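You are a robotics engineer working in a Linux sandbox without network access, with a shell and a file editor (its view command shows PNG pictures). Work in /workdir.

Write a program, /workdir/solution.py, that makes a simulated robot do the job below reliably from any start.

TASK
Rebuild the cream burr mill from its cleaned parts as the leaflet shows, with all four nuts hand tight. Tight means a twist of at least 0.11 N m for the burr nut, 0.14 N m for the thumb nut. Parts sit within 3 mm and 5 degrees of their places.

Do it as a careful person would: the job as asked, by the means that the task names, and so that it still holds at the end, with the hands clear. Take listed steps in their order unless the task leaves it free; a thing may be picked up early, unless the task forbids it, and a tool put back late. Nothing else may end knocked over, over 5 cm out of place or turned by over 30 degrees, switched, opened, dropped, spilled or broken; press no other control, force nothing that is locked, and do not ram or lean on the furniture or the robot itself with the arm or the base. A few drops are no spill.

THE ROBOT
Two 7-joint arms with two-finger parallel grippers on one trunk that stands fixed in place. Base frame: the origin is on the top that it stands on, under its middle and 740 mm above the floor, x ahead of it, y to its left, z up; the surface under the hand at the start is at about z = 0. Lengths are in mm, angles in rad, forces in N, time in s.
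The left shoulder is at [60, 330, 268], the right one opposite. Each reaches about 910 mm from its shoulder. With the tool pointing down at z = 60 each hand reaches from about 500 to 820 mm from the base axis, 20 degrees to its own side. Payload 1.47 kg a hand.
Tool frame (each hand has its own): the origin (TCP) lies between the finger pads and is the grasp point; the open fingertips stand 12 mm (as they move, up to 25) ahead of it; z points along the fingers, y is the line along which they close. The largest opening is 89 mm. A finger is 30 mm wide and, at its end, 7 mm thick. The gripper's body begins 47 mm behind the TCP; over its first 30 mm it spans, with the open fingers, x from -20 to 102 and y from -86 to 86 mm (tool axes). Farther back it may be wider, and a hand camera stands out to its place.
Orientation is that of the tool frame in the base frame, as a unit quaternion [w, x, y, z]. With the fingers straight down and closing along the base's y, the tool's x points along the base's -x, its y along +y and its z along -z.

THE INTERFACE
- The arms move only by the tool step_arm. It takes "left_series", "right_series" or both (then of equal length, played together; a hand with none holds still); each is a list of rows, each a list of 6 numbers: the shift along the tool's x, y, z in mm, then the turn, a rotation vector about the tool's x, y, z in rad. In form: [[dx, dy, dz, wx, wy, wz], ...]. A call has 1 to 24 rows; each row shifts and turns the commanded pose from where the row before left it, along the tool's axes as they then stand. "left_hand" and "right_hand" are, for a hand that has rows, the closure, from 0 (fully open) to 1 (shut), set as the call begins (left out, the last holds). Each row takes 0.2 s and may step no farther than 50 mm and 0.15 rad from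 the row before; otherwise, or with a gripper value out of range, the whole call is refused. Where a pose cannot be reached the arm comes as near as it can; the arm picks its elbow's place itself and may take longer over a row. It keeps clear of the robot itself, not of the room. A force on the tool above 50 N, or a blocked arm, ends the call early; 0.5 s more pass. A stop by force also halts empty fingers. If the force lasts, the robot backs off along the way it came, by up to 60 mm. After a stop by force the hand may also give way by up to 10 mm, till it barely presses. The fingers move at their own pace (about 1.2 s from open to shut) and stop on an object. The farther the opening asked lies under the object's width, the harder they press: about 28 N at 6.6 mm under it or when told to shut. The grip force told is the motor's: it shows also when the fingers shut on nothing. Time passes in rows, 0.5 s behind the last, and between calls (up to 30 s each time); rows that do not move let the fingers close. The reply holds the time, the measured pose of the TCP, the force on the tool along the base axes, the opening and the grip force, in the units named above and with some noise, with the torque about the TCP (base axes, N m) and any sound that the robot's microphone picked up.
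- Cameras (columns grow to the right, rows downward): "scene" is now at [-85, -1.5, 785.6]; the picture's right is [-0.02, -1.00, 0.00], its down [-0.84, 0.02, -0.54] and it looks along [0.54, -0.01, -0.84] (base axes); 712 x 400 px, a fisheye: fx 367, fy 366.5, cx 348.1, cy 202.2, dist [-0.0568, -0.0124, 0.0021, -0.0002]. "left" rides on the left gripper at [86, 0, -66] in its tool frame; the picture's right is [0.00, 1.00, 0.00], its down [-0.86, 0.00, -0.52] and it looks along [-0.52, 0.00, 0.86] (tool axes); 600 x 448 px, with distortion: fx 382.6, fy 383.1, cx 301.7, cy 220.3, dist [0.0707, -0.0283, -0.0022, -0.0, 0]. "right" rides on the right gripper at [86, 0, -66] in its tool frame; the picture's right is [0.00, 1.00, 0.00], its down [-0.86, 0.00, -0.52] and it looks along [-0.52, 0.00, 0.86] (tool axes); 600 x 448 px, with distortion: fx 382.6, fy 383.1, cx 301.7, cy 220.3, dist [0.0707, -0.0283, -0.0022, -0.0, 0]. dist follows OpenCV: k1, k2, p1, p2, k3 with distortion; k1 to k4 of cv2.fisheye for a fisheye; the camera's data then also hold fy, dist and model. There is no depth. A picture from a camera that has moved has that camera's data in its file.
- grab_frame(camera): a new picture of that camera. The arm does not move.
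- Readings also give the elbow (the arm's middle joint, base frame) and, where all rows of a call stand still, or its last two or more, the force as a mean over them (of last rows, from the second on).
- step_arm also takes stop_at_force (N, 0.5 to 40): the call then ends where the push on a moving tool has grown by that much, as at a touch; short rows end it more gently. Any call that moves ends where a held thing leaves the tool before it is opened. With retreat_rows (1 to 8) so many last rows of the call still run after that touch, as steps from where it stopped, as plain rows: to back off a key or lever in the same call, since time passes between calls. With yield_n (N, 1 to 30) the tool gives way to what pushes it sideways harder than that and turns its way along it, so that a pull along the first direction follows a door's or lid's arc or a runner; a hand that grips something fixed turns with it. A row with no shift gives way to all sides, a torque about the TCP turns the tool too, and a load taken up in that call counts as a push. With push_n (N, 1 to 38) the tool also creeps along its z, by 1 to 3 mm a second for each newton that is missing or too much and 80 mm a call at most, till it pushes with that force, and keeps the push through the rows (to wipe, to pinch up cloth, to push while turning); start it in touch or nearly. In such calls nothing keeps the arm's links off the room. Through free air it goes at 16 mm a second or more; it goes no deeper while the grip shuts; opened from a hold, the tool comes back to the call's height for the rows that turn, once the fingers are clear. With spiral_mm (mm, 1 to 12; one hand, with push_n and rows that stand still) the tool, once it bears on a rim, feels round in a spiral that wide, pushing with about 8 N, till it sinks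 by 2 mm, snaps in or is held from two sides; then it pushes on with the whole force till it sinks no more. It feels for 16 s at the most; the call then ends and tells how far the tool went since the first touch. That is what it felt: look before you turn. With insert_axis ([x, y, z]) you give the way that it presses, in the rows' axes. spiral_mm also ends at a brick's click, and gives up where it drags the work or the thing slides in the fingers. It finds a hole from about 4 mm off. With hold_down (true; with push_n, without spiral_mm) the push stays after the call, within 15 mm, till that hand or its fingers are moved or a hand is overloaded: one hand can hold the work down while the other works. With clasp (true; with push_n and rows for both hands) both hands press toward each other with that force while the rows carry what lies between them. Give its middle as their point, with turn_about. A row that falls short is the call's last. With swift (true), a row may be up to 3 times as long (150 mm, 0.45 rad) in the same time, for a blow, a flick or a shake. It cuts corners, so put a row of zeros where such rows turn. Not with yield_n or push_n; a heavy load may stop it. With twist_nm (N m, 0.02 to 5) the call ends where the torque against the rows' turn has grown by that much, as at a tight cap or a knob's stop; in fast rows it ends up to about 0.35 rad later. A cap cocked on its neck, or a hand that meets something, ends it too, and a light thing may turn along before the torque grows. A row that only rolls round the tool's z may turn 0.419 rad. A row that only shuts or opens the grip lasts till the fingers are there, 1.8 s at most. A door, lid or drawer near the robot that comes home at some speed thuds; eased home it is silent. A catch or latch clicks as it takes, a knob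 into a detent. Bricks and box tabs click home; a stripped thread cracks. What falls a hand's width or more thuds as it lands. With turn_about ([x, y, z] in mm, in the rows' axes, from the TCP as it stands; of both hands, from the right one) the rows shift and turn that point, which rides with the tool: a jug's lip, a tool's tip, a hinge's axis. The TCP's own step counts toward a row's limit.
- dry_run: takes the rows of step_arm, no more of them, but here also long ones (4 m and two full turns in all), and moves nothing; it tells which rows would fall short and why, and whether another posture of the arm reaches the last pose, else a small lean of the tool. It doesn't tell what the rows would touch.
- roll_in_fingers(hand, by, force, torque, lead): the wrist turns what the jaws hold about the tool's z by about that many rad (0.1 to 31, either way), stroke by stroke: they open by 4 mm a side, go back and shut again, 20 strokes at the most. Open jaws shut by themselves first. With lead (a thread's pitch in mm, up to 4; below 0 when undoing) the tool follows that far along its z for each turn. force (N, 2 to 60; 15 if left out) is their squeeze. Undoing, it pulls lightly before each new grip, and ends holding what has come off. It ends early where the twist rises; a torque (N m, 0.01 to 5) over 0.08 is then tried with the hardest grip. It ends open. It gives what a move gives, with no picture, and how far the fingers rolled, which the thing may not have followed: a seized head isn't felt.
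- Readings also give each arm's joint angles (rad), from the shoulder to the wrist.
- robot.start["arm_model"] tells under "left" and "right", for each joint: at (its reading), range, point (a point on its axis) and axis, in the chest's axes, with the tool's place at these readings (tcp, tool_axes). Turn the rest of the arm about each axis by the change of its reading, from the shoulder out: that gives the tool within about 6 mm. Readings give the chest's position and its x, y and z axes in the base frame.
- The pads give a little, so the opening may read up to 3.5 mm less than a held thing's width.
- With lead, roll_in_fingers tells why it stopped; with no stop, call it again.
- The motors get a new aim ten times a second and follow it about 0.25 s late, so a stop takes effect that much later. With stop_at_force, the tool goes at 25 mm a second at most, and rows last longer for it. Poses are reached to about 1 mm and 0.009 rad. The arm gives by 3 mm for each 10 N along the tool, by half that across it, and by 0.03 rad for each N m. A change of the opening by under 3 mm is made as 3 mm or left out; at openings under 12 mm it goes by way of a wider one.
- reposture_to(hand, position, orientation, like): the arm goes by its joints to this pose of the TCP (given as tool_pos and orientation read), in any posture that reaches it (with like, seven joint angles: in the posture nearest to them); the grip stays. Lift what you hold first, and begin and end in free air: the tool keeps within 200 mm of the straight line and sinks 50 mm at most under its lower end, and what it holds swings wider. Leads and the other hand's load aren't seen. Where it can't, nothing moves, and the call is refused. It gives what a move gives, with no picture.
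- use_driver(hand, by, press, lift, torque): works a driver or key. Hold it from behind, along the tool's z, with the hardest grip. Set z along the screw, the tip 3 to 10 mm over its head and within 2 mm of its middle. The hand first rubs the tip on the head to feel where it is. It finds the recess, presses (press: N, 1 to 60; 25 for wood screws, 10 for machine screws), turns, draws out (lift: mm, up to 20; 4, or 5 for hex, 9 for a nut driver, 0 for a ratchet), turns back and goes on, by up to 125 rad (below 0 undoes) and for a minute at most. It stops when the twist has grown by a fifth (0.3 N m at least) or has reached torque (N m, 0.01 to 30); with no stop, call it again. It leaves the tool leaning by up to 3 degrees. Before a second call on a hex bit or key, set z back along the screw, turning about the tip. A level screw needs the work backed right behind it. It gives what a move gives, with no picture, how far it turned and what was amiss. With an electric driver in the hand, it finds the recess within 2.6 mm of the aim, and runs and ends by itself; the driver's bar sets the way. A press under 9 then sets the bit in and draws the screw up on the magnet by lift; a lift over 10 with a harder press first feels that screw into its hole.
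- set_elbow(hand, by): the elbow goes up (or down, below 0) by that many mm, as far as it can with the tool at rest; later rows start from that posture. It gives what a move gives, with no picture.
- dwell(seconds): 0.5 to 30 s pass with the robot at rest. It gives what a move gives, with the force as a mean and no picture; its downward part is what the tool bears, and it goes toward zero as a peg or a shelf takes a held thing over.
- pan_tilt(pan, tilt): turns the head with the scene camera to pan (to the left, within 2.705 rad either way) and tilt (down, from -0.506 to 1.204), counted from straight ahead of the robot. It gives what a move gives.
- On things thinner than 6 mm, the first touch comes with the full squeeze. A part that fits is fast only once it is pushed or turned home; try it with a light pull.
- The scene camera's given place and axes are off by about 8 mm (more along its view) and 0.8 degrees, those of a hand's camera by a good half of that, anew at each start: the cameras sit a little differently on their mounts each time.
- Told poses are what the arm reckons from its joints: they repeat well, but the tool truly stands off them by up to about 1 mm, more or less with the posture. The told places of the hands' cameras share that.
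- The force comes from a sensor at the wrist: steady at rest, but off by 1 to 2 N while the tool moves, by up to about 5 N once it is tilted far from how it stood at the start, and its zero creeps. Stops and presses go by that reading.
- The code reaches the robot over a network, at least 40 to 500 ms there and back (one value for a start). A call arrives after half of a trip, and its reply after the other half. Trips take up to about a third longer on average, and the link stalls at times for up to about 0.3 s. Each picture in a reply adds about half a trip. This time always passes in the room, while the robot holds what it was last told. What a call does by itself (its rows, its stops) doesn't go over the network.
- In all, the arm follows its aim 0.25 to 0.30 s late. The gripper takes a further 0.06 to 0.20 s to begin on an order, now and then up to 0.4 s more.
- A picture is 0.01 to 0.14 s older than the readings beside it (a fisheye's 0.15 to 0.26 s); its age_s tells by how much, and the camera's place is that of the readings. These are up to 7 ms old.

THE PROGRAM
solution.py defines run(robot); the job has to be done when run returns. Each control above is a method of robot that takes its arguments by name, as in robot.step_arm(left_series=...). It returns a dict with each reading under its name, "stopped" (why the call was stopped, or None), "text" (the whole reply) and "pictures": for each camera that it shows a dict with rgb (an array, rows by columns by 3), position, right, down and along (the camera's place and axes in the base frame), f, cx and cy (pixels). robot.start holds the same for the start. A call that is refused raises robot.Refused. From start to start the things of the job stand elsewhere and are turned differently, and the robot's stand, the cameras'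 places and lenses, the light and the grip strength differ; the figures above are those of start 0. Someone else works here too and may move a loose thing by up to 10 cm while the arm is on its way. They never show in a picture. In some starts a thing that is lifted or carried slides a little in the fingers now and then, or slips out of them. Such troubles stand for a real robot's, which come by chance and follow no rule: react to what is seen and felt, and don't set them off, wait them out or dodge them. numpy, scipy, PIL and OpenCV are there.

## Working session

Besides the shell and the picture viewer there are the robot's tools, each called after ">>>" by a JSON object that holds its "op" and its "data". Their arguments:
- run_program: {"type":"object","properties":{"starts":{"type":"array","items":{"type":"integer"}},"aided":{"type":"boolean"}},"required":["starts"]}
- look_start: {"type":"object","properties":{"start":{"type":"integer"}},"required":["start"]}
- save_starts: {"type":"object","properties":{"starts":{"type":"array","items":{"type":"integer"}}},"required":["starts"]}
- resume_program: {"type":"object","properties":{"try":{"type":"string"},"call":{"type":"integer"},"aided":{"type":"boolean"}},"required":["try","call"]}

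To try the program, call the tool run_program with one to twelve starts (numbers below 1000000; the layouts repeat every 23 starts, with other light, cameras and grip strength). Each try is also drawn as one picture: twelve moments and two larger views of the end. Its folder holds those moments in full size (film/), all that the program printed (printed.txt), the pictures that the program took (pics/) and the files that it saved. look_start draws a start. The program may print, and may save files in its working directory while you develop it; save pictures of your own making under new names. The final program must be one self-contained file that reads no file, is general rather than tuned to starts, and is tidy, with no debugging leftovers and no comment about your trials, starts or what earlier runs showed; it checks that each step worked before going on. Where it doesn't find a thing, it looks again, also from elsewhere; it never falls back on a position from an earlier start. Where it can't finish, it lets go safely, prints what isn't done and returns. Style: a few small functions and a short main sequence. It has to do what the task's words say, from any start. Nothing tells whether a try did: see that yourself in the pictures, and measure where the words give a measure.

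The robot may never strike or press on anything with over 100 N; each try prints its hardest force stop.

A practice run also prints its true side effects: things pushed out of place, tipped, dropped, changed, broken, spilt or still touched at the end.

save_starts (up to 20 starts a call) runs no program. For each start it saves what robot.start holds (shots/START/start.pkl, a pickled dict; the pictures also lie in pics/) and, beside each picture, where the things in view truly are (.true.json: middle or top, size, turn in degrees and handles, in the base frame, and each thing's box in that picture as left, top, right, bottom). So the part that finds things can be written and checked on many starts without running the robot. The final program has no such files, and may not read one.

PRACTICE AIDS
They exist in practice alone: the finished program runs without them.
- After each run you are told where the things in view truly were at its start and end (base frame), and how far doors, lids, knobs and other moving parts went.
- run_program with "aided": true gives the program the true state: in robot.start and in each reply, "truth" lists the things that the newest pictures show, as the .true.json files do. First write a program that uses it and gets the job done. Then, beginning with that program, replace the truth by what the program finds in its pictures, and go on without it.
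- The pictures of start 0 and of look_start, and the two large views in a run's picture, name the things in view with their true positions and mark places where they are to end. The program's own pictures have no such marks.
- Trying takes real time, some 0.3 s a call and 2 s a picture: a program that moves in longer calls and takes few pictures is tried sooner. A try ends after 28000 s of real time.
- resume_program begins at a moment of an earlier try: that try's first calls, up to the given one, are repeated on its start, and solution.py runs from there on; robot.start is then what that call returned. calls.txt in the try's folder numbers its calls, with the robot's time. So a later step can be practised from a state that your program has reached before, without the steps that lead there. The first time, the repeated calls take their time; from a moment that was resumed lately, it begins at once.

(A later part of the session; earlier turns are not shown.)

```bash
cd /workdir; cat src/a_head* src/b_arm* src/c_parts*
```

```text
"""Rebuilds the burr mill from its parts, in the leaflet's order.

Lengths are in mm, angles in rad, forces in N.  The mill's own frame has its
origin on the table under the shaft, and its front (cup and chute) toward -y.
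"""
from collections import Counter
from contextlib import contextmanager, suppress
from copy import copy
from dataclasses import dataclass, field, replace
from functools import cached_property, lru_cache

import cv2
import numpy as np
from scipy.ndimage import map_coordinates
from scipy.optimize import least_squares, linear_sum_assignment
from scipy.spatial import ConvexHull
from scipy.spatial.distance import cdist
from scipy.spatial.transform import Rotation

PI = np.pi
UP = np.array([0.0, 0.0, 1.0])
HANDS = ("left", "right")


class Trouble(Exception):
    """A step did not work; the caller may try it another way."""


class Blocked(Trouble):
    """The arm did not get where it was to go."""


class Misjudged(Trouble):
    """From close by, a part is seen to stand otherwise than was thought."""


class Refusal(Blocked):
    """The robot did not take a call."""


def wrap(angle):
    return (angle + PI) % (2 * PI) - PI


def unit(v):
    return v / (np.linalg.norm(v, axis=-1, keepdims=True) + 1e-12)


def turn(axis, angle):
    """Rotation matrices about the x (0), y (1) or z (2) axis."""
    i, j = (axis + 1) % 3, (axis + 2) % 3
    m = np.zeros(np.shape(angle) + (3, 3))
    m[..., axis, axis] = 1
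    m[..., i, i] = m[..., j, j] = np.cos(angle)
    m[..., j, i] = np.sin(angle)
    m[..., i, j] = -np.sin(angle)
    return m


def apply(m, v):
    return (m @ np.asarray(v, float)[..., None])[..., 0]


def downward(yaw, pitch=0.0):
    """Tool axes with the fingers down and the camera on the side opposite to yaw."""
    return turn(2, yaw) @ turn(1, -pitch) @ np.diag([-1.0, 1.0, -1.0])


# ---------------------------------------------------------------- the arms' geometry
# Given for the right arm with all joints at zero, from its shoulder; the left one is its mirror image.

SHOULDER = {"left": np.array([60.0, 330.0, 268.0]), "right": np.array([60.0, -330.0, 268.0])}
MIRROR = {"left": np.array([1.0, -1.0, 1.0]), "right": np.ones(3)}
ELBOW, WRIST, TCP = np.array([[52.5, 0, 293], [-25, 0, 635.5], [-101, 0, 882.3]])
JOINT_AT = [np.zeros(3)] * 3 + [ELBOW, WRIST, WRIST, TCP]
TOOL_AXES = np.diag([-1.0, -1.0, 1.0])
LOWEST = np.array([-3.054, -2.024, -3.054, -0.052, -3.054, -1.658, -3.054])
HIGHEST = np.array([3.054, 2.059, 3.054, 3.159, 3.054, 3.106, 3.054])
LINK_CAPSULES = [  # link, one end, other end, radius
    (0, (0, 0, -250), (0, 0, -10), 49), (1, (0, 30, 0), (0, 60, 0), 47),
    (2, (0, 76, -8), (0, 76, 122), 48), (2, (0, 35, 122), (0, -8, 122), 48), (2, (0, 0, 155), (0, 0, 190), 46),
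    (3, (15, 15, 220), (52, 30, 293), 46), (3, (52, -5, 293), (52, -70, 293), 45),
    (4, (30, -75, 320), (-25, -75, 385), 42), (4, (-25, -35, 385), (-25, 0, 385), 44),
    (4, (-25, 0, 420), (-25, 0, 500), 44), (5, (-25, -20, 530), (-25, -55, 570), 34),
    (5, (-25, -55, 605), (-25, -55, 640), 36), (6, (-25, -20, 635), (-25, 45, 635), 39),
    (6, (-63, 0, 642), (-101, 0, 630), 41), (6, (-101, 0, 660), (-101, 0, 720), 42)]
HAND_CAPSULES = [  # in the tool frame: body, motor box, camera and its stalk
    ((3, 18, -130), (3, 18, -66), 36), ((3, -18, -130), (3, -18, -66), 36), ((-42, 0, -104), (-42, 0, -84), 22),
    ((45, 0, -114), (70, 0, -94), 13), ((93, 0, -75), (93, 0, -75), 23)]
POST_CAPSULES = [((0, 0, 10), (0, 0, 25), 53), ((-35, 0, 62), (35, 0, 62), 30), ((5, 0, 110), (-170, 0, 730), 22),
                 ((-150, 0, 790), (-150, 0, 790), 110)] + [((-98, y, 92), (64, y, 92), 14) for y in (-18, 0, 18)]


def beads(a, b, radius):
    """A capsule as a row of balls (x, y, z, radius)."""
    count = int(np.ceil(np.linalg.norm(np.subtract(a, b)) / (0.85 * radius))) + 1
    return np.c_[np.linspace(a, b, count), np.full(count, radius)]


FLANGES = [(x + 50 * np.cos(a), y + 50 * np.sin(a), 2, 16) for x, y, _ in SHOULDER.values() for a in np.arange(20) * PI / 10]
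FIXED = np.vstack([beads(*c) for c in POST_CAPSULES] + [FLANGES])
EYE, EYE_TILT = np.array([86.0, 0.0, -66.0]), 0.543  # the hand camera in the tool frame


def fingertip(gap):
    """How far the fingertips stand ahead of the TCP at this opening."""
    return np.sqrt(55.0 ** 2 - (gap / 2 - 9) ** 2) - 31.0


def body(gap, load=None):
    """The arm as balls: their link, their place with all joints at zero, and their radius."""
    tip, hand = fingertip(gap), [beads(*c) for c in HAND_CAPSULES]
    for side in (-1, 1):
        hand += [beads((x, side * (gap / 2 + 5), tip - 9), (x, side * (gap / 2 + 8), -20), 10) for x in (-8, 8)]
        hand.append(beads((0, side * (gap / 2 + 15), -35), (0, side * (gap / 2 + 24), -60), 20))
    hand = np.vstack(hand + ([] if load is None else [load]))
    hand[:, :3] = TCP + hand[:, :3] @ TOOL_AXES
    balls = np.vstack([np.insert(beads(*c[1:]), 0, c[0], 1) for c in LINK_CAPSULES] + [np.insert(hand, 0, 7, 1)])
    return balls[:, 0].astype(int), balls[:, 1:4], balls[:, 4]


def berth(gap):
    """Balls round the hand, with all joints at zero, that the robot itself keeps off its arms' bases and shoulders."""
    half = np.array([(106, 18, -86, 21), (-42, 10, -101, 39), (0, 43 + 0.31 * gap, -55, 37),
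                     (-3, 5 + gap / 2, 7, 30), (8, 21, -172, 54)])
    balls = np.vstack([half, half * (1, -1, 1, 1)])
    return np.full(len(balls), 7), TCP + balls[:, :3] @ TOOL_AXES, balls[:, 3]


def link_frames(q):
    """Rotation and shift of links 0 to 7 for the postures q (n by 7)."""
    rot, shift = [np.tile(np.eye(3), (len(q), 1, 1))], [np.zeros((len(q), 3))]
    for i, point in enumerate(JOINT_AT):
        rot.append(rot[-1] @ turn(2 - i % 2, q[:, i]))
        shift.append(shift[-1] + apply(rot[-2] - rot[-1], point))
    return np.stack(rot, 1), np.stack(shift, 1)


def place_balls(hand, q, links, points):
    rot, shift = link_frames(q)
    return (apply(rot[:, links], points) + shift[:, links]) * MIRROR[hand] + SHOULDER[hand]


def tool_pose(hand, q):
    rot, shift = (x[0, 7] for x in link_frames(q[None]))
    m = MIRROR[hand]
    return (rot @ TCP + shift) * m + SHOULDER[hand], rot @ TOOL_AXES * np.outer(m, m)


SWINGS = np.r_[0, np.outer([0.05, 0.1, 0.17, 0.25, 0.35, 0.5, 0.7], [1, -1]).ravel()]


def postures(hand, position, axes):
    """Joint angles (poses, ways, 7) for tool poses; nan where a way has no solution.

    The spare freedom is the wrist's swing out of the arm's upright plane; with it fixed the rest is closed form.
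    """
    m = MIRROR[hand]
    p = ((position - SHOULDER[hand]) * m).reshape(-1, 1, 3)
    r7 = (axes * np.outer(m, m) @ TOOL_AXES).reshape(-1, 1, 3, 3)
    across = apply(np.swapaxes(r7, -1, -2), np.cross(UP, p))
    q7 = wrap(np.arctan2(across[..., 0], across[..., 1]) + SWINGS)
    r6 = r7 @ turn(2, -q7)
    wrist = p + apply(r6, WRIST - TCP)
    fore = WRIST - ELBOW
    a, b, u = np.linalg.norm(ELBOW), np.linalg.norm(fore), unit(wrist)
    ways = []
    with np.errstate(invalid="ignore", divide="ignore"):
        q4 = np.arccos(ELBOW @ fore / a / b) + np.arccos(((wrist ** 2).sum(-1) - a * a - b * b) / (2 * a * b))
        bend = turn(1, q4)
        w = unit(ELBOW + apply(bend, fore))
        cos_fore, cos_pin = (bend[..., 2] * w).sum(-1), (r6[..., 1] * u).sum(-1)
        n, pin = unit(bend[..., 2] - cos_fore[..., None] * w), unit(r6[..., 1] - cos_pin[..., None] * u)
        swivel = np.arccos(-cos_fore * cos_pin / np.sqrt((1 - cos_fore ** 2) * (1 - cos_pin ** 2)))[..., None]
        for side in (1, -1):
            v = np.cos(swivel) * pin + side * np.sin(swivel) * np.cross(u, pin)
            r3 = np.stack([u, v, np.cross(u, v)], -1) @ np.stack([w, n, np.cross(w, n)], -2)
            rest = np.swapaxes(r3 @ bend, -1, -2) @ r6
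            q5 = np.arctan2(-rest[..., 0, 1], rest[..., 1, 1])
            q6 = wrap(np.arctan2(-rest[..., 2, 0], rest[..., 2, 2]) - 0.7) + 0.7
            q3 = np.arctan2(r3[..., 2, 1], -r3[..., 2, 0])
            for q3 in (wrap(2 * q3) / 2, wrap(wrap(2 * q3) / 2 + PI)):
                r2 = r3 @ turn(2, -q3)
                q1, q2 = np.arctan2(-r2[..., 0, 1], r2[..., 1, 1]), np.arctan2(-r2[..., 2, 0], r2[..., 2, 2])
                ways.append(np.stack([q1, q2, q3, q4, q5, q6, q7], -1))
    return np.concatenate(ways, 1)


def joint_room(q):
    """The least distance of any joint from its stops."""
    return np.nan_to_num(np.minimum(q - LOWEST, HIGHEST - q).min(-1), nan=-1.0)


def wrist_out(q):
    """How far the wrist stands from the base's axis."""
    rot, shift = link_frames(np.nan_to_num(q.reshape(-1, 7)))
    return np.linalg.norm((rot[:, 4] @ WRIST + shift[:, 4])[:, :2], axis=1).reshape(q.shape[:-1])


def ordinary(q):
    """Whether postures have the elbow up and the wrist bent the usual way; in others the robot picks its own."""
    return ((joint_room(q) > 0.05) & (np.abs(q[..., 2]) < 0.9) & (np.abs(q[..., 4]) < 0.8)
            & (q[..., 1] > -1.2) & (q[..., 5] > 0.25) & (wrist_out(q) > 100))


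# ---------------------------------------------------------------- the parts and their places

CIRCLE = turn(2, np.arange(36) * PI / 18)[:, :, 0]
LYING = np.roll(np.eye(3), 1, 0)  # axes of a prism that runs along x, with its outline given in y and z


def strung(starts, ends, spacing):
    """Evenly spaced points along a row of lines, and the lines' direction at each."""
    reach = np.r_[0, np.cumsum(np.linalg.norm(ends - starts, axis=1))]
    marks = np.arange(spacing / 2, reach[-1], spacing)
    line = np.searchsorted(reach, marks) - 1
    along = unit(ends - starts)[line]
    return starts[line] + (marks - reach[line])[:, None] * along, along


class Prism:
    """The hull of circles round some corners, drawn up from low to high.

    Its radius, and that of a hole through it, may be given as a pair: at the foot and at the top.
    """

    def __init__(self, radius, low, high, hole=0.0, corners=((0, 0),), axes=np.eye(3)):
        self.heights, self.holes, self.axes = np.array([low, high]), np.broadcast_to(hole, 2), axes
        self.radius, self.centres, self.middle = radius, np.array(corners), np.r_[np.mean(corners, 0), 0]
        rims = [(np.insert(np.array(corners, float), 2, z, 1)[:, None] + r * CIRCLE).reshape(-1, 3)
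                for r, z in zip(np.broadcast_to(radius, 2), self.heights)]
        self.foot, self.top = (rim[ConvexHull(rims[0][:, :2]).vertices] @ axes.T for rim in rims)
        self.corners = np.vstack([self.foot, self.top])
        along = unit(np.roll(self.foot, -1, 0) - self.foot)
        self.sharp = (along * np.roll(along, 1, 0)).sum(1) < 0.95
        self.normals = np.vstack([unit(np.cross(along, self.top - self.foot)), -axes[:, 2], axes[:, 2]])
        self.offsets = (self.corners @ self.normals.T).max(0)
        bores = [(self.middle + z * UP + r * CIRCLE) @ axes.T for r, z in zip(self.holes, self.heights) if r]
        self.rims = [self.foot, self.top] + bores * (3 if 3 < max(self.holes) < 5 else 1)  # a dark bore shows best of all

    def placed(self, place, axes):
        """A copy that is turned to these axes and then shifted."""
        x, y, z = place @ axes @ self.axes
        return Prism(self.radius, *(self.heights + z), self.holes, self.centres + (x, y), axes @ self.axes)

    def edges(self, eye, spacing):
        """Points and directions of its rims, of its sharp sides and of those that the eye's rays graze."""
        facing = (self.normals @ eye > self.offsets)[:-2]
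        sides = self.sharp | (facing != np.roll(facing, 1))
        return strung(np.vstack(self.rims + [self.foot[sides]]),
                      np.vstack([np.roll(rim, -1, 0) for rim in self.rims] + [self.top[sides]]), spacing)

    def hides(self, points, eye, skin=0.25):
        rays = eye - points
        toward = rays @ self.normals.T + 1e-9
        meet = (self.offsets - skin - points @ self.normals.T) / toward
        enter, leave = np.where(toward < 0, meet, 0).max(1, initial=0), np.where(toward > 0, meet, 1).min(1, initial=1)
        ends = (points + np.stack([enter, leave])[..., None] * rays) @ self.axes - self.middle
        in_hole = np.hypot(ends[..., 0], ends[..., 1]) < np.interp(ends[..., 2], self.heights, self.holes) + skin
        return (enter < leave) & ~in_hole.all(0)


def slab(half_x, near, far, low, high, corner=0.0):
    return Prism(corner, low, high, 0, [(x * (half_x - corner), y) for x in (-1, 1) for y in (near + corner, far - corner)])


@dataclass(frozen=True, eq=False)
class Kind:
    """A part's shape, and where the fingers take it: how far apart, and with their tips how high over its foot."""
    name: str
    radius: float
    height: float
    prisms: list
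    colour: tuple = ()  # its blueness, greenness and brightness against the table's
    width: float = 0.0
    tips: float = 0.0
    alike: int = 24  # the number of its turns that are as good as each other
    fallen: "Thing" = None  # for a part on its side: the part itself, in this kind's frame

    @property
    def proper(self):
        return self.fallen.kind if self.fallen else self


STUD_ANGLES = np.radians([90, 210, 330])
STUDS = [(44 * np.cos(a), 44 * np.sin(a)) for a in STUD_ANGLES]
MILL = Kind("mill", 62, 171, [
    slab(61.9, -130.3, 63.9, 0, 12.4, 16.7), slab(55.9, -55.9, 57.9, 12.4, 124.6, 14.2),
    Prism(30.3, 124.6, 140.3, 27.7), Prism(4, 124.6, 171), *(Prism(3, 124.6, 158, 0, [at]) for at in STUDS),
    Prism(31, 12.4, 17.8, 28.5, [(0, -94.2)])], width=60.6, tips=129, alike=1)
LEAFLET = Kind("leaflet", 210, 265, [Prism(0, -210, 210, 0, [(-96, 0), (97, 0), (57, 265)], LYING)], alike=1)
CUP = Kind("dosing cup", 27, 52, [Prism(27, 0, 52, (0, 24.1))], (-0.22, 0, 0.08), 54, 40)
CHUTE = Kind("chute", 27, 34, [
    slab(16, 19.2, 23.2, 0, 34),
    Prism(0, -11, 11, 0, [(-22.8, 0), (-4, 0), (19.2, 10), (19.2, 32), (1.2, 28), (-22.8, 12)], LYING)],
    (-0.96, -0.36, -0.47), 22, 12, alike=1)
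SWEEPER = Kind("sweeper wheel", 24.5, 14, [Prism(24.5, 0, 2.8), Prism(8.9, 2.8, 14, 4.2)], (-0.26, 0, 0.19), 17.5, 8.5)
CONE = Kind("cone burr", 16, 20, [Prism((16.2, 10.3), 0, 20, 4.3)], (-0.09, 0, -0.32), 32, 1.8)
BURR_NUT = Kind("burr nut", 10.5, 17, [Prism(10.5, 0, 14.3, (4.2, 0)), Prism((10.5, 9.1), 14.3, 17)], (-0.83, -0.31, -0.43), 20.7, 6)
SPACER = Kind("spacer", 7, 16, [Prism(6.8, 0, 16, 4.2)], (-0.62, 0.11, -0.3), 13, 5)
CARRIER = Kind("burr carrier", 53, 16, [
    Prism(33.7, 0, 5.7, 20), Prism(29, 5.7, 16, 24.6), *(Prism(9.2, 0, 5.7, 3.5, [at]) for at in STUDS)],
    (-0.09, 0, -0.62), 58, 7.5, alike=3)
THUMB_NUT = Kind("thumb nut", 11, 25, [Prism(7.8, 0, 13.5, 2), Prism(10.8, 13.5, 25, 2)], (-0.18, 0, 0.1), 22, 17)
RING_BURR = Kind("ring burr", 24.5, 22, [Prism(24.4, 0, 22, (17.5, 21))], (-0.05, 0, -0.39), 49, 14.5)
TUBE = Kind("bean tube", 29, 70, [Prism(29, 0, 10.5, 26), Prism(29, 10.5, 70, 26)], (-0.14, 0, -0.42), 57.5, 40)
STOPPER = Kind("stopper", 29, 30, [
    Prism(24.5, 0, 8.7), Prism(29.2, 8.7, 15), Prism((29.2, 28.1), 15, 16), Prism(10, 16, 28.2), Prism((10, 7.9), 28.2, 30)],
    (-0.47, -0.04, -0.5), 20, 19)


def block(middle, yaw, half, top, corner=0.0):
    """Something that stands on the table: a rectangle with round corners, up to a height."""
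    return [*middle[:2], yaw, half[0] - corner, half[1] - corner, corner, top]


@dataclass(eq=False)
class Thing:
    """A thing in the room; its place is the middle of its foot."""
    kind: Kind
    place: np.ndarray
    axes: np.ndarray = field(default_factory=lambda: np.eye(3))

    @property
    def yaw(self):
        return np.arctan2(self.axes[1, 0], self.axes[0, 0])

    @property
    def tilt(self):
        return np.arccos(min(self.axes[2, 2], 1))

    @property
    def middle(self):
        return self.at((0, 0, self.kind.height / 2))

    def moved(self, by):
        """A copy, shifted along and turned about its own axes."""
        return Thing(self.kind, self.at(by[:3]), self.axes @ Rotation.from_rotvec(by[3:]).as_matrix())

    def turned(self, angle):
        return self.moved((0, 0, 0, 0, 0, angle))

    def at(self, points):
        return self.place + np.asarray(points, float) @ self.axes.T

    def hides(self, points, eye):
        """Whether it stands between these points and the eye."""
        points, eye = (points - self.place) @ self.axes, (eye - self.place) @ self.axes
        return np.any([prism.hides(points, eye) for prism in self.kind.prisms], 0)

    def edges(self, eye, fineness=1.0):
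        """Points and directions, in its own frame, of the edges that show from the eye."""
        spacing = fineness * (1.5 + self.kind.radius / 25)
        edges = [prism.edges((eye - self.place) @ self.axes, spacing) for prism in self.kind.prisms]
        points, along = (np.vstack(x) for x in zip(*edges))
        shown = ~self.hides(self.at(points), eye)
        return points[shown], along[shown]

    def blocks(self):
        if self.kind is MILL:
            return [block(self.at((0, -33, 0)), self.yaw, (62, 97), 18, 16),
                    block(self.at((0, -3, 0)), self.yaw, (56, 61), 125, 14), block(self.place, 0, (47, 47), 171, 47)]
        if self.kind is LEAFLET:
            return [block(self.at((0, (y + 97) / 2, 0)), self.yaw, (210, (97 - y) / 2), min(265, 1.75 * (y + 112)))
                    for y in range(-96, 50, 16)]
        radius = self.kind.radius
        return [block(self.place, 0, (radius, radius), self.place[2] + self.kind.height, radius)]


def at_rest(kind, tilt, spin=0.0, width=None):
    """A part as it lies when it has been spun about its axis and then tipped over toward -y; angles in degrees."""
    axes = turn(0, np.radians(tilt)) @ turn(2, np.radians(spin))
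    corners = np.vstack([prism.corners for prism in kind.prisms]) @ axes.T
    size = np.ptp(corners, axis=0)
    place = -corners.min(0) - size * (0.5, 0.5, 0)
    return Kind(kind.name, np.hypot(*(corners + place).T[:2]).max(), size[2],
                [prism.placed(place, axes) for prism in kind.prisms], kind.colour, width or size[0],
                max(size[2] / 2 - 15, 0.5), kind.alike if tilt == 180 else 1 + (kind is SPACER), Thing(kind, place, axes))


FALLEN = [*(at_rest(kind, 90) for kind in (CUP, BURR_NUT, SPACER, THUMB_NUT, RING_BURR, TUBE)),
          *(at_rest(kind, 180) for kind in (CUP, SWEEPER, CONE, BURR_NUT, THUMB_NUT, RING_BURR, TUBE, STOPPER)),
          at_rest(CONE, 116), at_rest(THUMB_NUT, 77), at_rest(STOPPER, 148), *(at_rest(CHUTE, 90, a, 46) for a in (83, -83)),
          *(at_rest(CHUTE, tilt, 180, 22) for tilt in (90, 198, 213))]


def stances(kind):
    return [kind] + [stance for stance in FALLEN if stance.proper is kind]


def blocks_of(things):
    return [b for thing in things for b in thing.blocks()]


def apart(a, b):
    return np.linalg.norm((a.place - b.place)[:2])


@dataclass(frozen=True)
class Hold:
    """How the tool stands on a part: its turn about the part's axis, the part's offset along its x, and its lean."""
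    yaw: float = 0.0
    offset: float = 0.0
    pitch: float = 0.0
    turns: tuple = tuple(np.arange(24) * PI / 12)  # of the part in its seat, that leave room for the fingers
    width: float = 0.0  # this and the tips' height where they are not those of the part's kind
    tips: float = 0.0

    def gap(self, kind):
        return self.width or kind.width

    def grip(self, kind):
        """The part in the tool's frame."""
        axes, sine = downward(self.yaw, self.pitch).T, np.sin(self.pitch)
        between_tips = np.array([self.offset, 0, fingertip(self.gap(kind))])
        return Thing(kind, between_tips - axes[:, 2] * ((self.tips or kind.tips) + 15 * abs(sine) - self.offset * sine), axes)


def tool_for(thing, grip):
    """The tool's position and axes with which a gripped part stands as this thing does."""
    axes = thing.axes @ grip.axes.T
    return thing.place - axes @ grip.place, axes


def shifted(yaw, offset, turns):
    """The two holds that close across a direction, with the fingers shifted along it."""
    return Hold(yaw, offset, 0.0, turns), Hold(yaw + PI, -offset, 0.0, turns)


@dataclass(frozen=True, eq=False)
class Step:
    """A part's seat in the mill's frame, and the holds with which it can be put there."""
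    kind: Kind
    seat: tuple
    entry: float  # the height of its foot where it meets what guides it
    holds: tuple = (Hold(),)
    twist: float = 0.0  # that a nut needs to be tight, in N m
    lead: float = 0.0  # of a nut's thread
    thread: float = 0.0  # how far a nut has to be screwed down
    guide: Kind = None  # for a wide, close fit: the part that it slides into or over
    press: tuple = ()  # for a push fit: the fingers' gap to press it home, and the height over its foot where they bear

    @property
    def rest(self):
        """The height of its foot where it sinks no more without being turned."""
        return self.seat[2] + self.thread

    def seated(self, mill):
        return Thing(self.kind, mill.at(self.seat), mill.axes)


THIRDS = (0.0, 2 * PI / 3, -2 * PI / 3)
STEPS = [
    Step(CUP, (0, -94.2, 14.0), 18, (Hold(PI / 2, turns=(0.0, -0.15, 0.15, -0.3, 0.3)),)),
    Step(CHUTE, (0, -79.6, 76.5), 102, (Hold(PI / 2, -3.5, 0.0, (0.0,)), Hold(-PI / 2, 3.5, -0.15, (0.0,)))),
    Step(SWEEPER, (0, 0, 124.6), 171),
    Step(CONE, (0, 0, 138.6), 171),
    Step(BURR_NUT, (0, 0, 158.6), 171, twist=0.11, lead=1.25, thread=7.9),
    *(Step(SPACER, (*stud, 124.6), 158, shifted(angle, 5.5, (0.0, -0.25, 0.25))) for stud, angle in zip(STUDS, STUD_ANGLES)),
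    Step(CARRIER, (0, 0, 140.6), 158, shifted(PI / 2, 3.0, THIRDS)),
    *(Step(THUMB_NUT, (*stud, 146.6), 158, twist=0.14, lead=0.8, thread=3.0) for stud in STUDS),
    Step(RING_BURR, (0, 0, 146.6), 176, shifted(PI / 2, 7.5, THIRDS), guide=CARRIER),
    Step(TUBE, (0, 0, 156.6), 176, guide=RING_BURR, press=(51, 70)),
    Step(STOPPER, (0, 0, 218.6), 227, guide=TUBE, press=(30, 16))]
```

```bash
cd /workdir; cat src/d_pic* src/e_room* 
```

```text
# ---------------------------------------------------------------- pictures

def squared_slopes(image):
    """The colours' squared gradient: its size, and its two parts at twice its angle."""
    x, y = (cv2.Sobel(image, -1, *order) / 8 for order in ((1, 0), (0, 1)))
    return np.stack([x * x + y * y, x * x - y * y, 2 * x * y], -1).sum(2)


def recent(method):
    """A property that is remembered for the last few pictures only, to spare memory."""
    return property(lru_cache(maxsize=5)(method))


class Picture:
    """A camera picture with its lens and place; mount corrects the told place (shift, rotation vector)."""

    def __init__(self, data, mount):
        self.data, self.mount, self.rgb = data, mount, data["rgb"]
        self.screens = []  # things that may stand before what is looked for
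        u, _, v = np.linalg.svd(np.array([data["right"], data["down"], data["along"]]).T)
        self.told_axes, self.told_place = u @ v, np.array(data["position"], float)

    def camera(self, mount=None):
        mount = self.mount if mount is None else mount
        return (self.told_place + self.told_axes @ mount[:3],
                self.told_axes @ Rotation.from_rotvec(mount[3:]).as_matrix())

    def project(self, points, mount=None):
        """Pixel positions of base-frame points; far outside the picture for those not ahead of the lens."""
        place, axes = self.camera(mount)
        x, y, z = np.moveaxis((points - place) @ axes, -1, 0)
        k, r = self.data["dist"], np.hypot(x, y) + 1e-9
        angle = np.arctan2(r, z)
        if self.data["model"] == "fisheye":
            scale = angle * np.polyval([k[3], k[2], k[1], k[0], 1], angle ** 2) / r
            x, y = (np.where(angle < 1.2, v * scale, -10.0) for v in (x, y))
        else:
            x, y = (v / np.maximum(z, r / 10) for v in (x, y))
            r2 = np.minimum(x * x + y * y, 1.3)
            scale = np.polyval([k[4], k[1], k[0], 1], r2)
            x, y = (x * scale + 2 * k[2] * x * y + k[3] * (r2 + 2 * x * x),
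                    y * scale + 2 * k[3] * x * y + k[2] * (r2 + 2 * y * y))
        return np.stack([x * self.data["f"] + self.data["cx"], y * self.data["fy"] + self.data["cy"]], -1)

    def rays(self, uv):
        """The directions in which a hand camera looks at these pixel positions."""
        lens = np.array([[self.data["f"], 0, self.data["cx"]], [0, self.data["fy"], self.data["cy"]], [0, 0, 1]])
        flat = cv2.undistortPoints(np.reshape(uv, (-1, 1, 2)).astype(float), lens, np.array(self.data["dist"]))
        return unit(np.insert(flat.reshape(np.shape(uv)), 2, 1, -1) @ self.camera()[1].T)

    def onto_level(self, uv, z):
        place, rays = self.camera()[0], self.rays(uv)
        return place + rays * (z - place[2]) / np.minimum(rays[..., 2:], -1e-3)

    def mapped(self, test):
        """A mask from a test of pixel positions that is made on every fourth of them."""
        rows, columns = self.rgb.shape[:2]
        uv = np.stack(np.meshgrid(np.arange(1.5, columns, 4), np.arange(1.5, rows, 4)), -1)
        return cv2.resize(test(uv).astype(np.float32), (columns, rows)) > 0.1

    def behind(self, balls, rim=8.0):
        offsets = balls[:, :3] - self.camera()[0]
        grazing = np.sqrt(np.maximum((offsets ** 2).sum(1) - (balls[:, 3] + rim) ** 2, 1))
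        return self.mapped(lambda uv: (self.rays(uv) @ offsets.T > grazing).any(-1))

    @cached_property
    def blind(self):
        """Where something stands in the way."""
        return np.zeros(self.rgb.shape[:2], bool)

    @recent
    def soft(self):
        return cv2.GaussianBlur(self.rgb.astype(np.float32), (0, 0), 0.8)

    @recent
    def slopes(self):
        return squared_slopes(self.soft)

    @recent
    def faint(self):
        """The squared gradient that grain and soft shadows may have."""
        return 9 * np.median(self.slopes[..., 0]) + (0.022 * (self.soft.mean(-1) + 25)) ** 2

    @recent
    def ridges(self):
        """The slopes, scaled to about 1 on a sharp edge and falling off fast beside it."""
        return self.slopes[..., 1:] / (cv2.dilate(self.slopes[..., 0], np.ones((3, 3))) + self.faint)[..., None]

    def sharp(self):
        """Where there are edges that blurring would weaken, as it does not those of shadows."""
        blurred = squared_slopes(cv2.GaussianBlur(self.soft, (0, 0), 2.5))[..., 0]
        return self.slopes[..., 0] > 0.7 * self.faint + 2 * blurred

    def covered(self, things, rim=0):
        """Where these things show in the picture."""
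        mask = np.zeros(self.rgb.shape[:2], np.uint8)
        for thing in things:
            for prism in thing.kind.prisms:
                uv = self.project(thing.at(prism.corners))
                cv2.fillConvexPoly(mask, cv2.convexHull(np.round(uv).astype(np.int32)), 1)
        return grown(mask, rim) if rim else mask > 0

    def shows(self, uv):
        """Whether these pixel positions lie in the picture and not where it is blind."""
        clear = np.pad(~self.blind[3:-3, 3:-3], 3).view(np.uint8)
        flat = np.reshape(uv, (-1, *np.shape(uv)[-2:]) if np.ndim(uv) > 1 else (1, 1, 2)).astype(np.float32)
        return cv2.remap(clear, flat, None, cv2.INTER_NEAREST).reshape(np.shape(uv)[:-1]) > 0

    def sample(self, uv, image=None):
        """The image at pixel positions given as a 2-D array of them."""
        return cv2.remap(self.soft if image is None else image, uv.astype(np.float32), None, cv2.INTER_LINEAR,
                         borderMode=cv2.BORDER_REPLICATE)


def level_grid(middle, half, step, z=0.0):
    """Points of a square on a level plane; the first index runs along x."""
    ticks = np.arange(-half, half + step / 2, step)
    x, y = np.meshgrid(middle[0] + ticks, middle[1] + ticks, indexing="ij")
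    return np.stack([x, y, np.full_like(x, z)], -1)


def opened(mask, size):
    return cv2.morphologyEx(mask.astype(np.uint8), cv2.MORPH_OPEN, np.ones((size, size), np.uint8)) > 0


def distance_to(mask):
    return cv2.distanceTransform((mask == 0).astype(np.uint8), cv2.DIST_L2, 5)


def grown(mask, rim):
    return distance_to(mask) <= rim


def patches(mask):
    """The connected patches of a mask, largest first."""
    count, labels, stats, _ = cv2.connectedComponentsWithStats(mask.astype(np.uint8), connectivity=4)
    return [labels == i for i in 1 + np.argsort(-stats[1:, cv2.CC_STAT_AREA])]


def enclosing_box(points):
    """Middle, turn and half sizes of the smallest rectangle round the points, its long side first."""
    middle, size, degrees = cv2.minAreaRect(np.ascontiguousarray(points[:, :2], np.float32))
    return np.array(middle), np.radians(degrees) + (PI / 2 if size[0] < size[1] else 0), np.sort(size)[::-1] / 2


def tint(rgb):
    """Blueness and greenness: what is left of a colour without its brightness."""
    red, green, blue = np.moveaxis(np.log(rgb + 8.0), -1, 0)
    return np.stack([blue - red, green - (red + blue) / 2], -1)


def table_tint(tints):
    """The tint of the table, the bluest of the large things in view."""
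    return np.median(tints[tints[:, 0] >= np.percentile(tints[:, 0], 60)], 0)


def mostly(pictures, masks, grid):
    """The grid points that lie in the mask in most of the pictures that show them."""
    votes = np.zeros(grid.shape[:2])
    for picture, mask in zip(pictures, masks):
        uv = picture.project(grid)
        votes += picture.shows(uv) * (picture.sample(uv, mask.astype(np.float32)) - 0.5)
    return votes > 0


def find_table(pictures):
    """The table's middle, turn and half sizes, and points of the dark floor that shows round it."""
    top, floor = level_grid((200, 0), 1400, 10), level_grid((0, 0), 1600, 20, -740.0)
    tints, lights = [tint(p.soft) for p in pictures], [p.soft.max(-1) for p in pictures]
    ahead = [p.project(level_grid((220, 0), 200, 10)) for p in pictures]
    colour = table_tint(np.vstack([p.sample(uv, t)[p.shows(uv)] for p, uv, t in zip(pictures, ahead, tints)]))
    blue = [(np.abs(t - colour) < (0.11, 0.045)).all(-1) & (v > 30) & (v < 235) for t, v in zip(tints, lights)]
    pieces = patches(opened(mostly(pictures, blue, top), 4))
    table = top[np.any([p for p in pieces if p.sum() > 0.15 * pieces[0].sum()], 0)]
    dark = mostly(pictures, [v < 0.25 * np.percentile(v, 90) for v in lights], floor)
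    return *enclosing_box(table), floor[opened(dark, 15) & patches(dark)[0]]


# ---------------------------------------------------------------- the room and the ways through it

BASES = [block(shoulder, 0, (radius, radius), top, radius)
         for shoulder in SHOULDER.values() for radius, top in ((63, 66), (49, 315))]


def block_distance(points, blocks):
    x, y, yaw, half_x, half_y, corner, top = np.array(blocks, float).reshape(-1, 7).T
    dx, dy = points[..., 0, None] - x, points[..., 1, None] - y
    along = np.abs(dx * np.cos(yaw) + dy * np.sin(yaw)) - half_x
    across = np.abs(dy * np.cos(yaw) - dx * np.sin(yaw)) - half_y
    beside = np.hypot(np.maximum(along, 0), np.maximum(across, 0)) - corner
    return np.hypot(np.maximum(beside, 0), np.maximum(points[..., 2, None] - top, 0)).min(-1, initial=1e3)


def ball_distance(points, balls):
    return (cdist(points.reshape(-1, 3), balls[:, :3]) - balls[:, 3]).min(1).reshape(points.shape[:-1])


class Room:
    """The table, with a wall on each side where no floor shows.  Beside it all below TALL counts as taken."""
    TALL = 300.0

    def __init__(self, pictures):
        middle, self.yaw, self.half, floor = find_table(pictures)
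        self.middle = np.r_[middle, 0]
        self.unknown = 270.0  # things up to this height may stand anywhere until they have been found
        bases, floor = self.local(np.array(list(SHOULDER.values()))), self.local(floor)
        self.low, self.high = (
            sign * np.where((sign * floor > self.half + 500).sum(0) > 100, self.half + 400,
                            np.maximum(self.half - 10, (sign * bases).max(0) + 215)) for sign in (-1, 1))

    def local(self, points):
        return ((points - self.middle) @ turn(2, self.yaw))[..., :2]

    def inside_edge(self, points):
        return (self.half - np.abs(self.local(points))).min(-1)

    def inside_walls(self, points):
        return np.minimum(self.local(points) - self.low, self.high - self.local(points)).min(-1)


@dataclass
class Space:
    """Tells how far an arm in given postures keeps from the room, the things in it and the robot."""
    hand: str
    gap: float
    load: list
    room: Room
    other_arm: np.ndarray
    blocks: list
    arm_blocks: list = field(default_factory=list)  # these only the arm has to avoid, not the hand

    @cached_property
    def shape(self):
        return body(self.gap, self.load)

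    def clearance(self, q, hand_low=False):
        if len(q) > 80:
            return np.r_[self.clearance(q[:80], hand_low), self.clearance(q[80:], hand_low)]
        links, points, radius = self.shape
        balls = place_balls(self.hand, q, links, points)
        out, links, radius = balls[:, links >= 2], links[links >= 2], radius[links >= 2]
        height = out[..., 2]
        gaps = [self.room.inside_walls(out), ball_distance(out, self.other_arm) - 5, ball_distance(out, FIXED),
                block_distance(out, self.blocks),
                np.where(links < 7, block_distance(out, self.arm_blocks), 1e3),
                np.where(np.isin(links, (5, 6)), block_distance(out, BASES) - 20, 1e3),
                np.where(links > 2, np.maximum(self.room.inside_edge(out) + 90, height - Room.TALL), 1e3),
                np.where((links == 2) | (links == 7) & hand_low, 1e3, height - self.room.unknown)]
        return np.min([(np.min(gaps, 0) - radius).min(1), self.self_clearance(balls), self.berth_clearance(q)], 0)

    def berth_clearance(self, q):
        links, points, radius = berth(self.gap)
        balls = place_balls(self.hand, q, links, points)
        return (np.minimum(block_distance(balls, BASES), ball_distance(balls, self.other_arm) + 5) - radius).min(1)

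    def self_clearance(self, balls):
        links, _, radius = self.shape
        apart = links[:, None] - links[None]
        i, j = np.nonzero((apart >= 4) | (apart == 3) & (links[:, None] == 7))
        return (np.linalg.norm(balls[:, i] - balls[:, j], axis=-1) - radius[i] - radius[j]).min(1) + 8

    def is_free(self, a, b, margin):
        """Whether the straight way between two postures keeps the margin; near its ends, as much as they do."""
        length = joint_distance(a, b)
        for count in (7, 3 + int(length / 0.04)):
            steps = np.linspace(0, 1, count)
            way = a + steps[:, None] * (b - a)
            clear = np.minimum(self.clearance(way), wrist_out(way) - 50)
            needed = np.minimum(clear[0] + 60 * length * steps, clear[-1] + 60 * length * (1 - steps)) - 3
            if (clear < np.minimum(needed, margin)).any():
                return False
        return True

    def detours(self, start, goal, rng, tilt, margin):
        """Free postures to go by, the nearest first; without tilt the hand points as it does at the ends."""
        via = start + rng.random((600, 1)) * (goal - start)
        via[::3, 0], via[1::3, 0] = start[0], goal[0]
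        shift = rng.normal(size=(600, 3)) * rng.uniform(0.1, 1.0, (600, 1)) * (0.4, 1.0, 1.0)
        via[:, [0, 1, 3]] += shift
        via[:, 5] -= shift[:, 1] + shift[:, 2]
        via += tilt * (0.5 * rng.normal(size=via.shape) * (1, 1, 0.3, 1, 0.3, 1, 1)
                       + rng.random((600, 1)) * (REST - via) * (0, 1, 1, 1, 1, 1, 0))
        via = via[ordinary(via)]
        via = rng.permutation(via[self.clearance(via) > margin + 5])[:120]
        return via[np.argsort(joint_distance(start, via) + joint_distance(via, goal))]

    def route(self, start, goal, rng, margin=25.0):
        """Postures from start to goal with free straight ways between them."""
        if self.is_free(start, goal, margin):
            return [start, goal]
        trees = [[start]], [[goal]]
        for tilt in (0.0, 0.0, 0.3, 0.6, 1.0, 1.0, 1.0):
            for q in self.detours(start, goal, rng, tilt, margin):
                ways = []
                for tree in trees:
                    tried = tree[:1] + sorted(tree[1:], key=lambda way: joint_distance(way[-1], q))[:2]
                    ways.append(next((way for way in tried if self.is_free(way[-1], q, margin)), None))
                    if ways[-1]:
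                        tree.append(ways[-1] + [q])
                if all(ways):
                    return self.shortened(ways[0] + [q] + ways[1][::-1], margin)
        raise Blocked("no free way for the arm")

    def shortened(self, path, margin):
        if len(path) < 3:
            return path
        far = next(k for k in range(len(path) - 1, 0, -1) if k == 1 or self.is_free(path[0], path[k], margin))
        return path[:1] + self.shortened(path[far:], margin)


REST = np.array([0.0, -0.45, 0.0, 1.1, 0.0, 0.6, 0.0])  # raised over its base, out of the other arm's way


def joint_distance(a, b):
    return np.linalg.norm((a - b) * (1.0, 1.0, 0.8, 0.8, 0.5, 0.5, 0.2), axis=-1)
```

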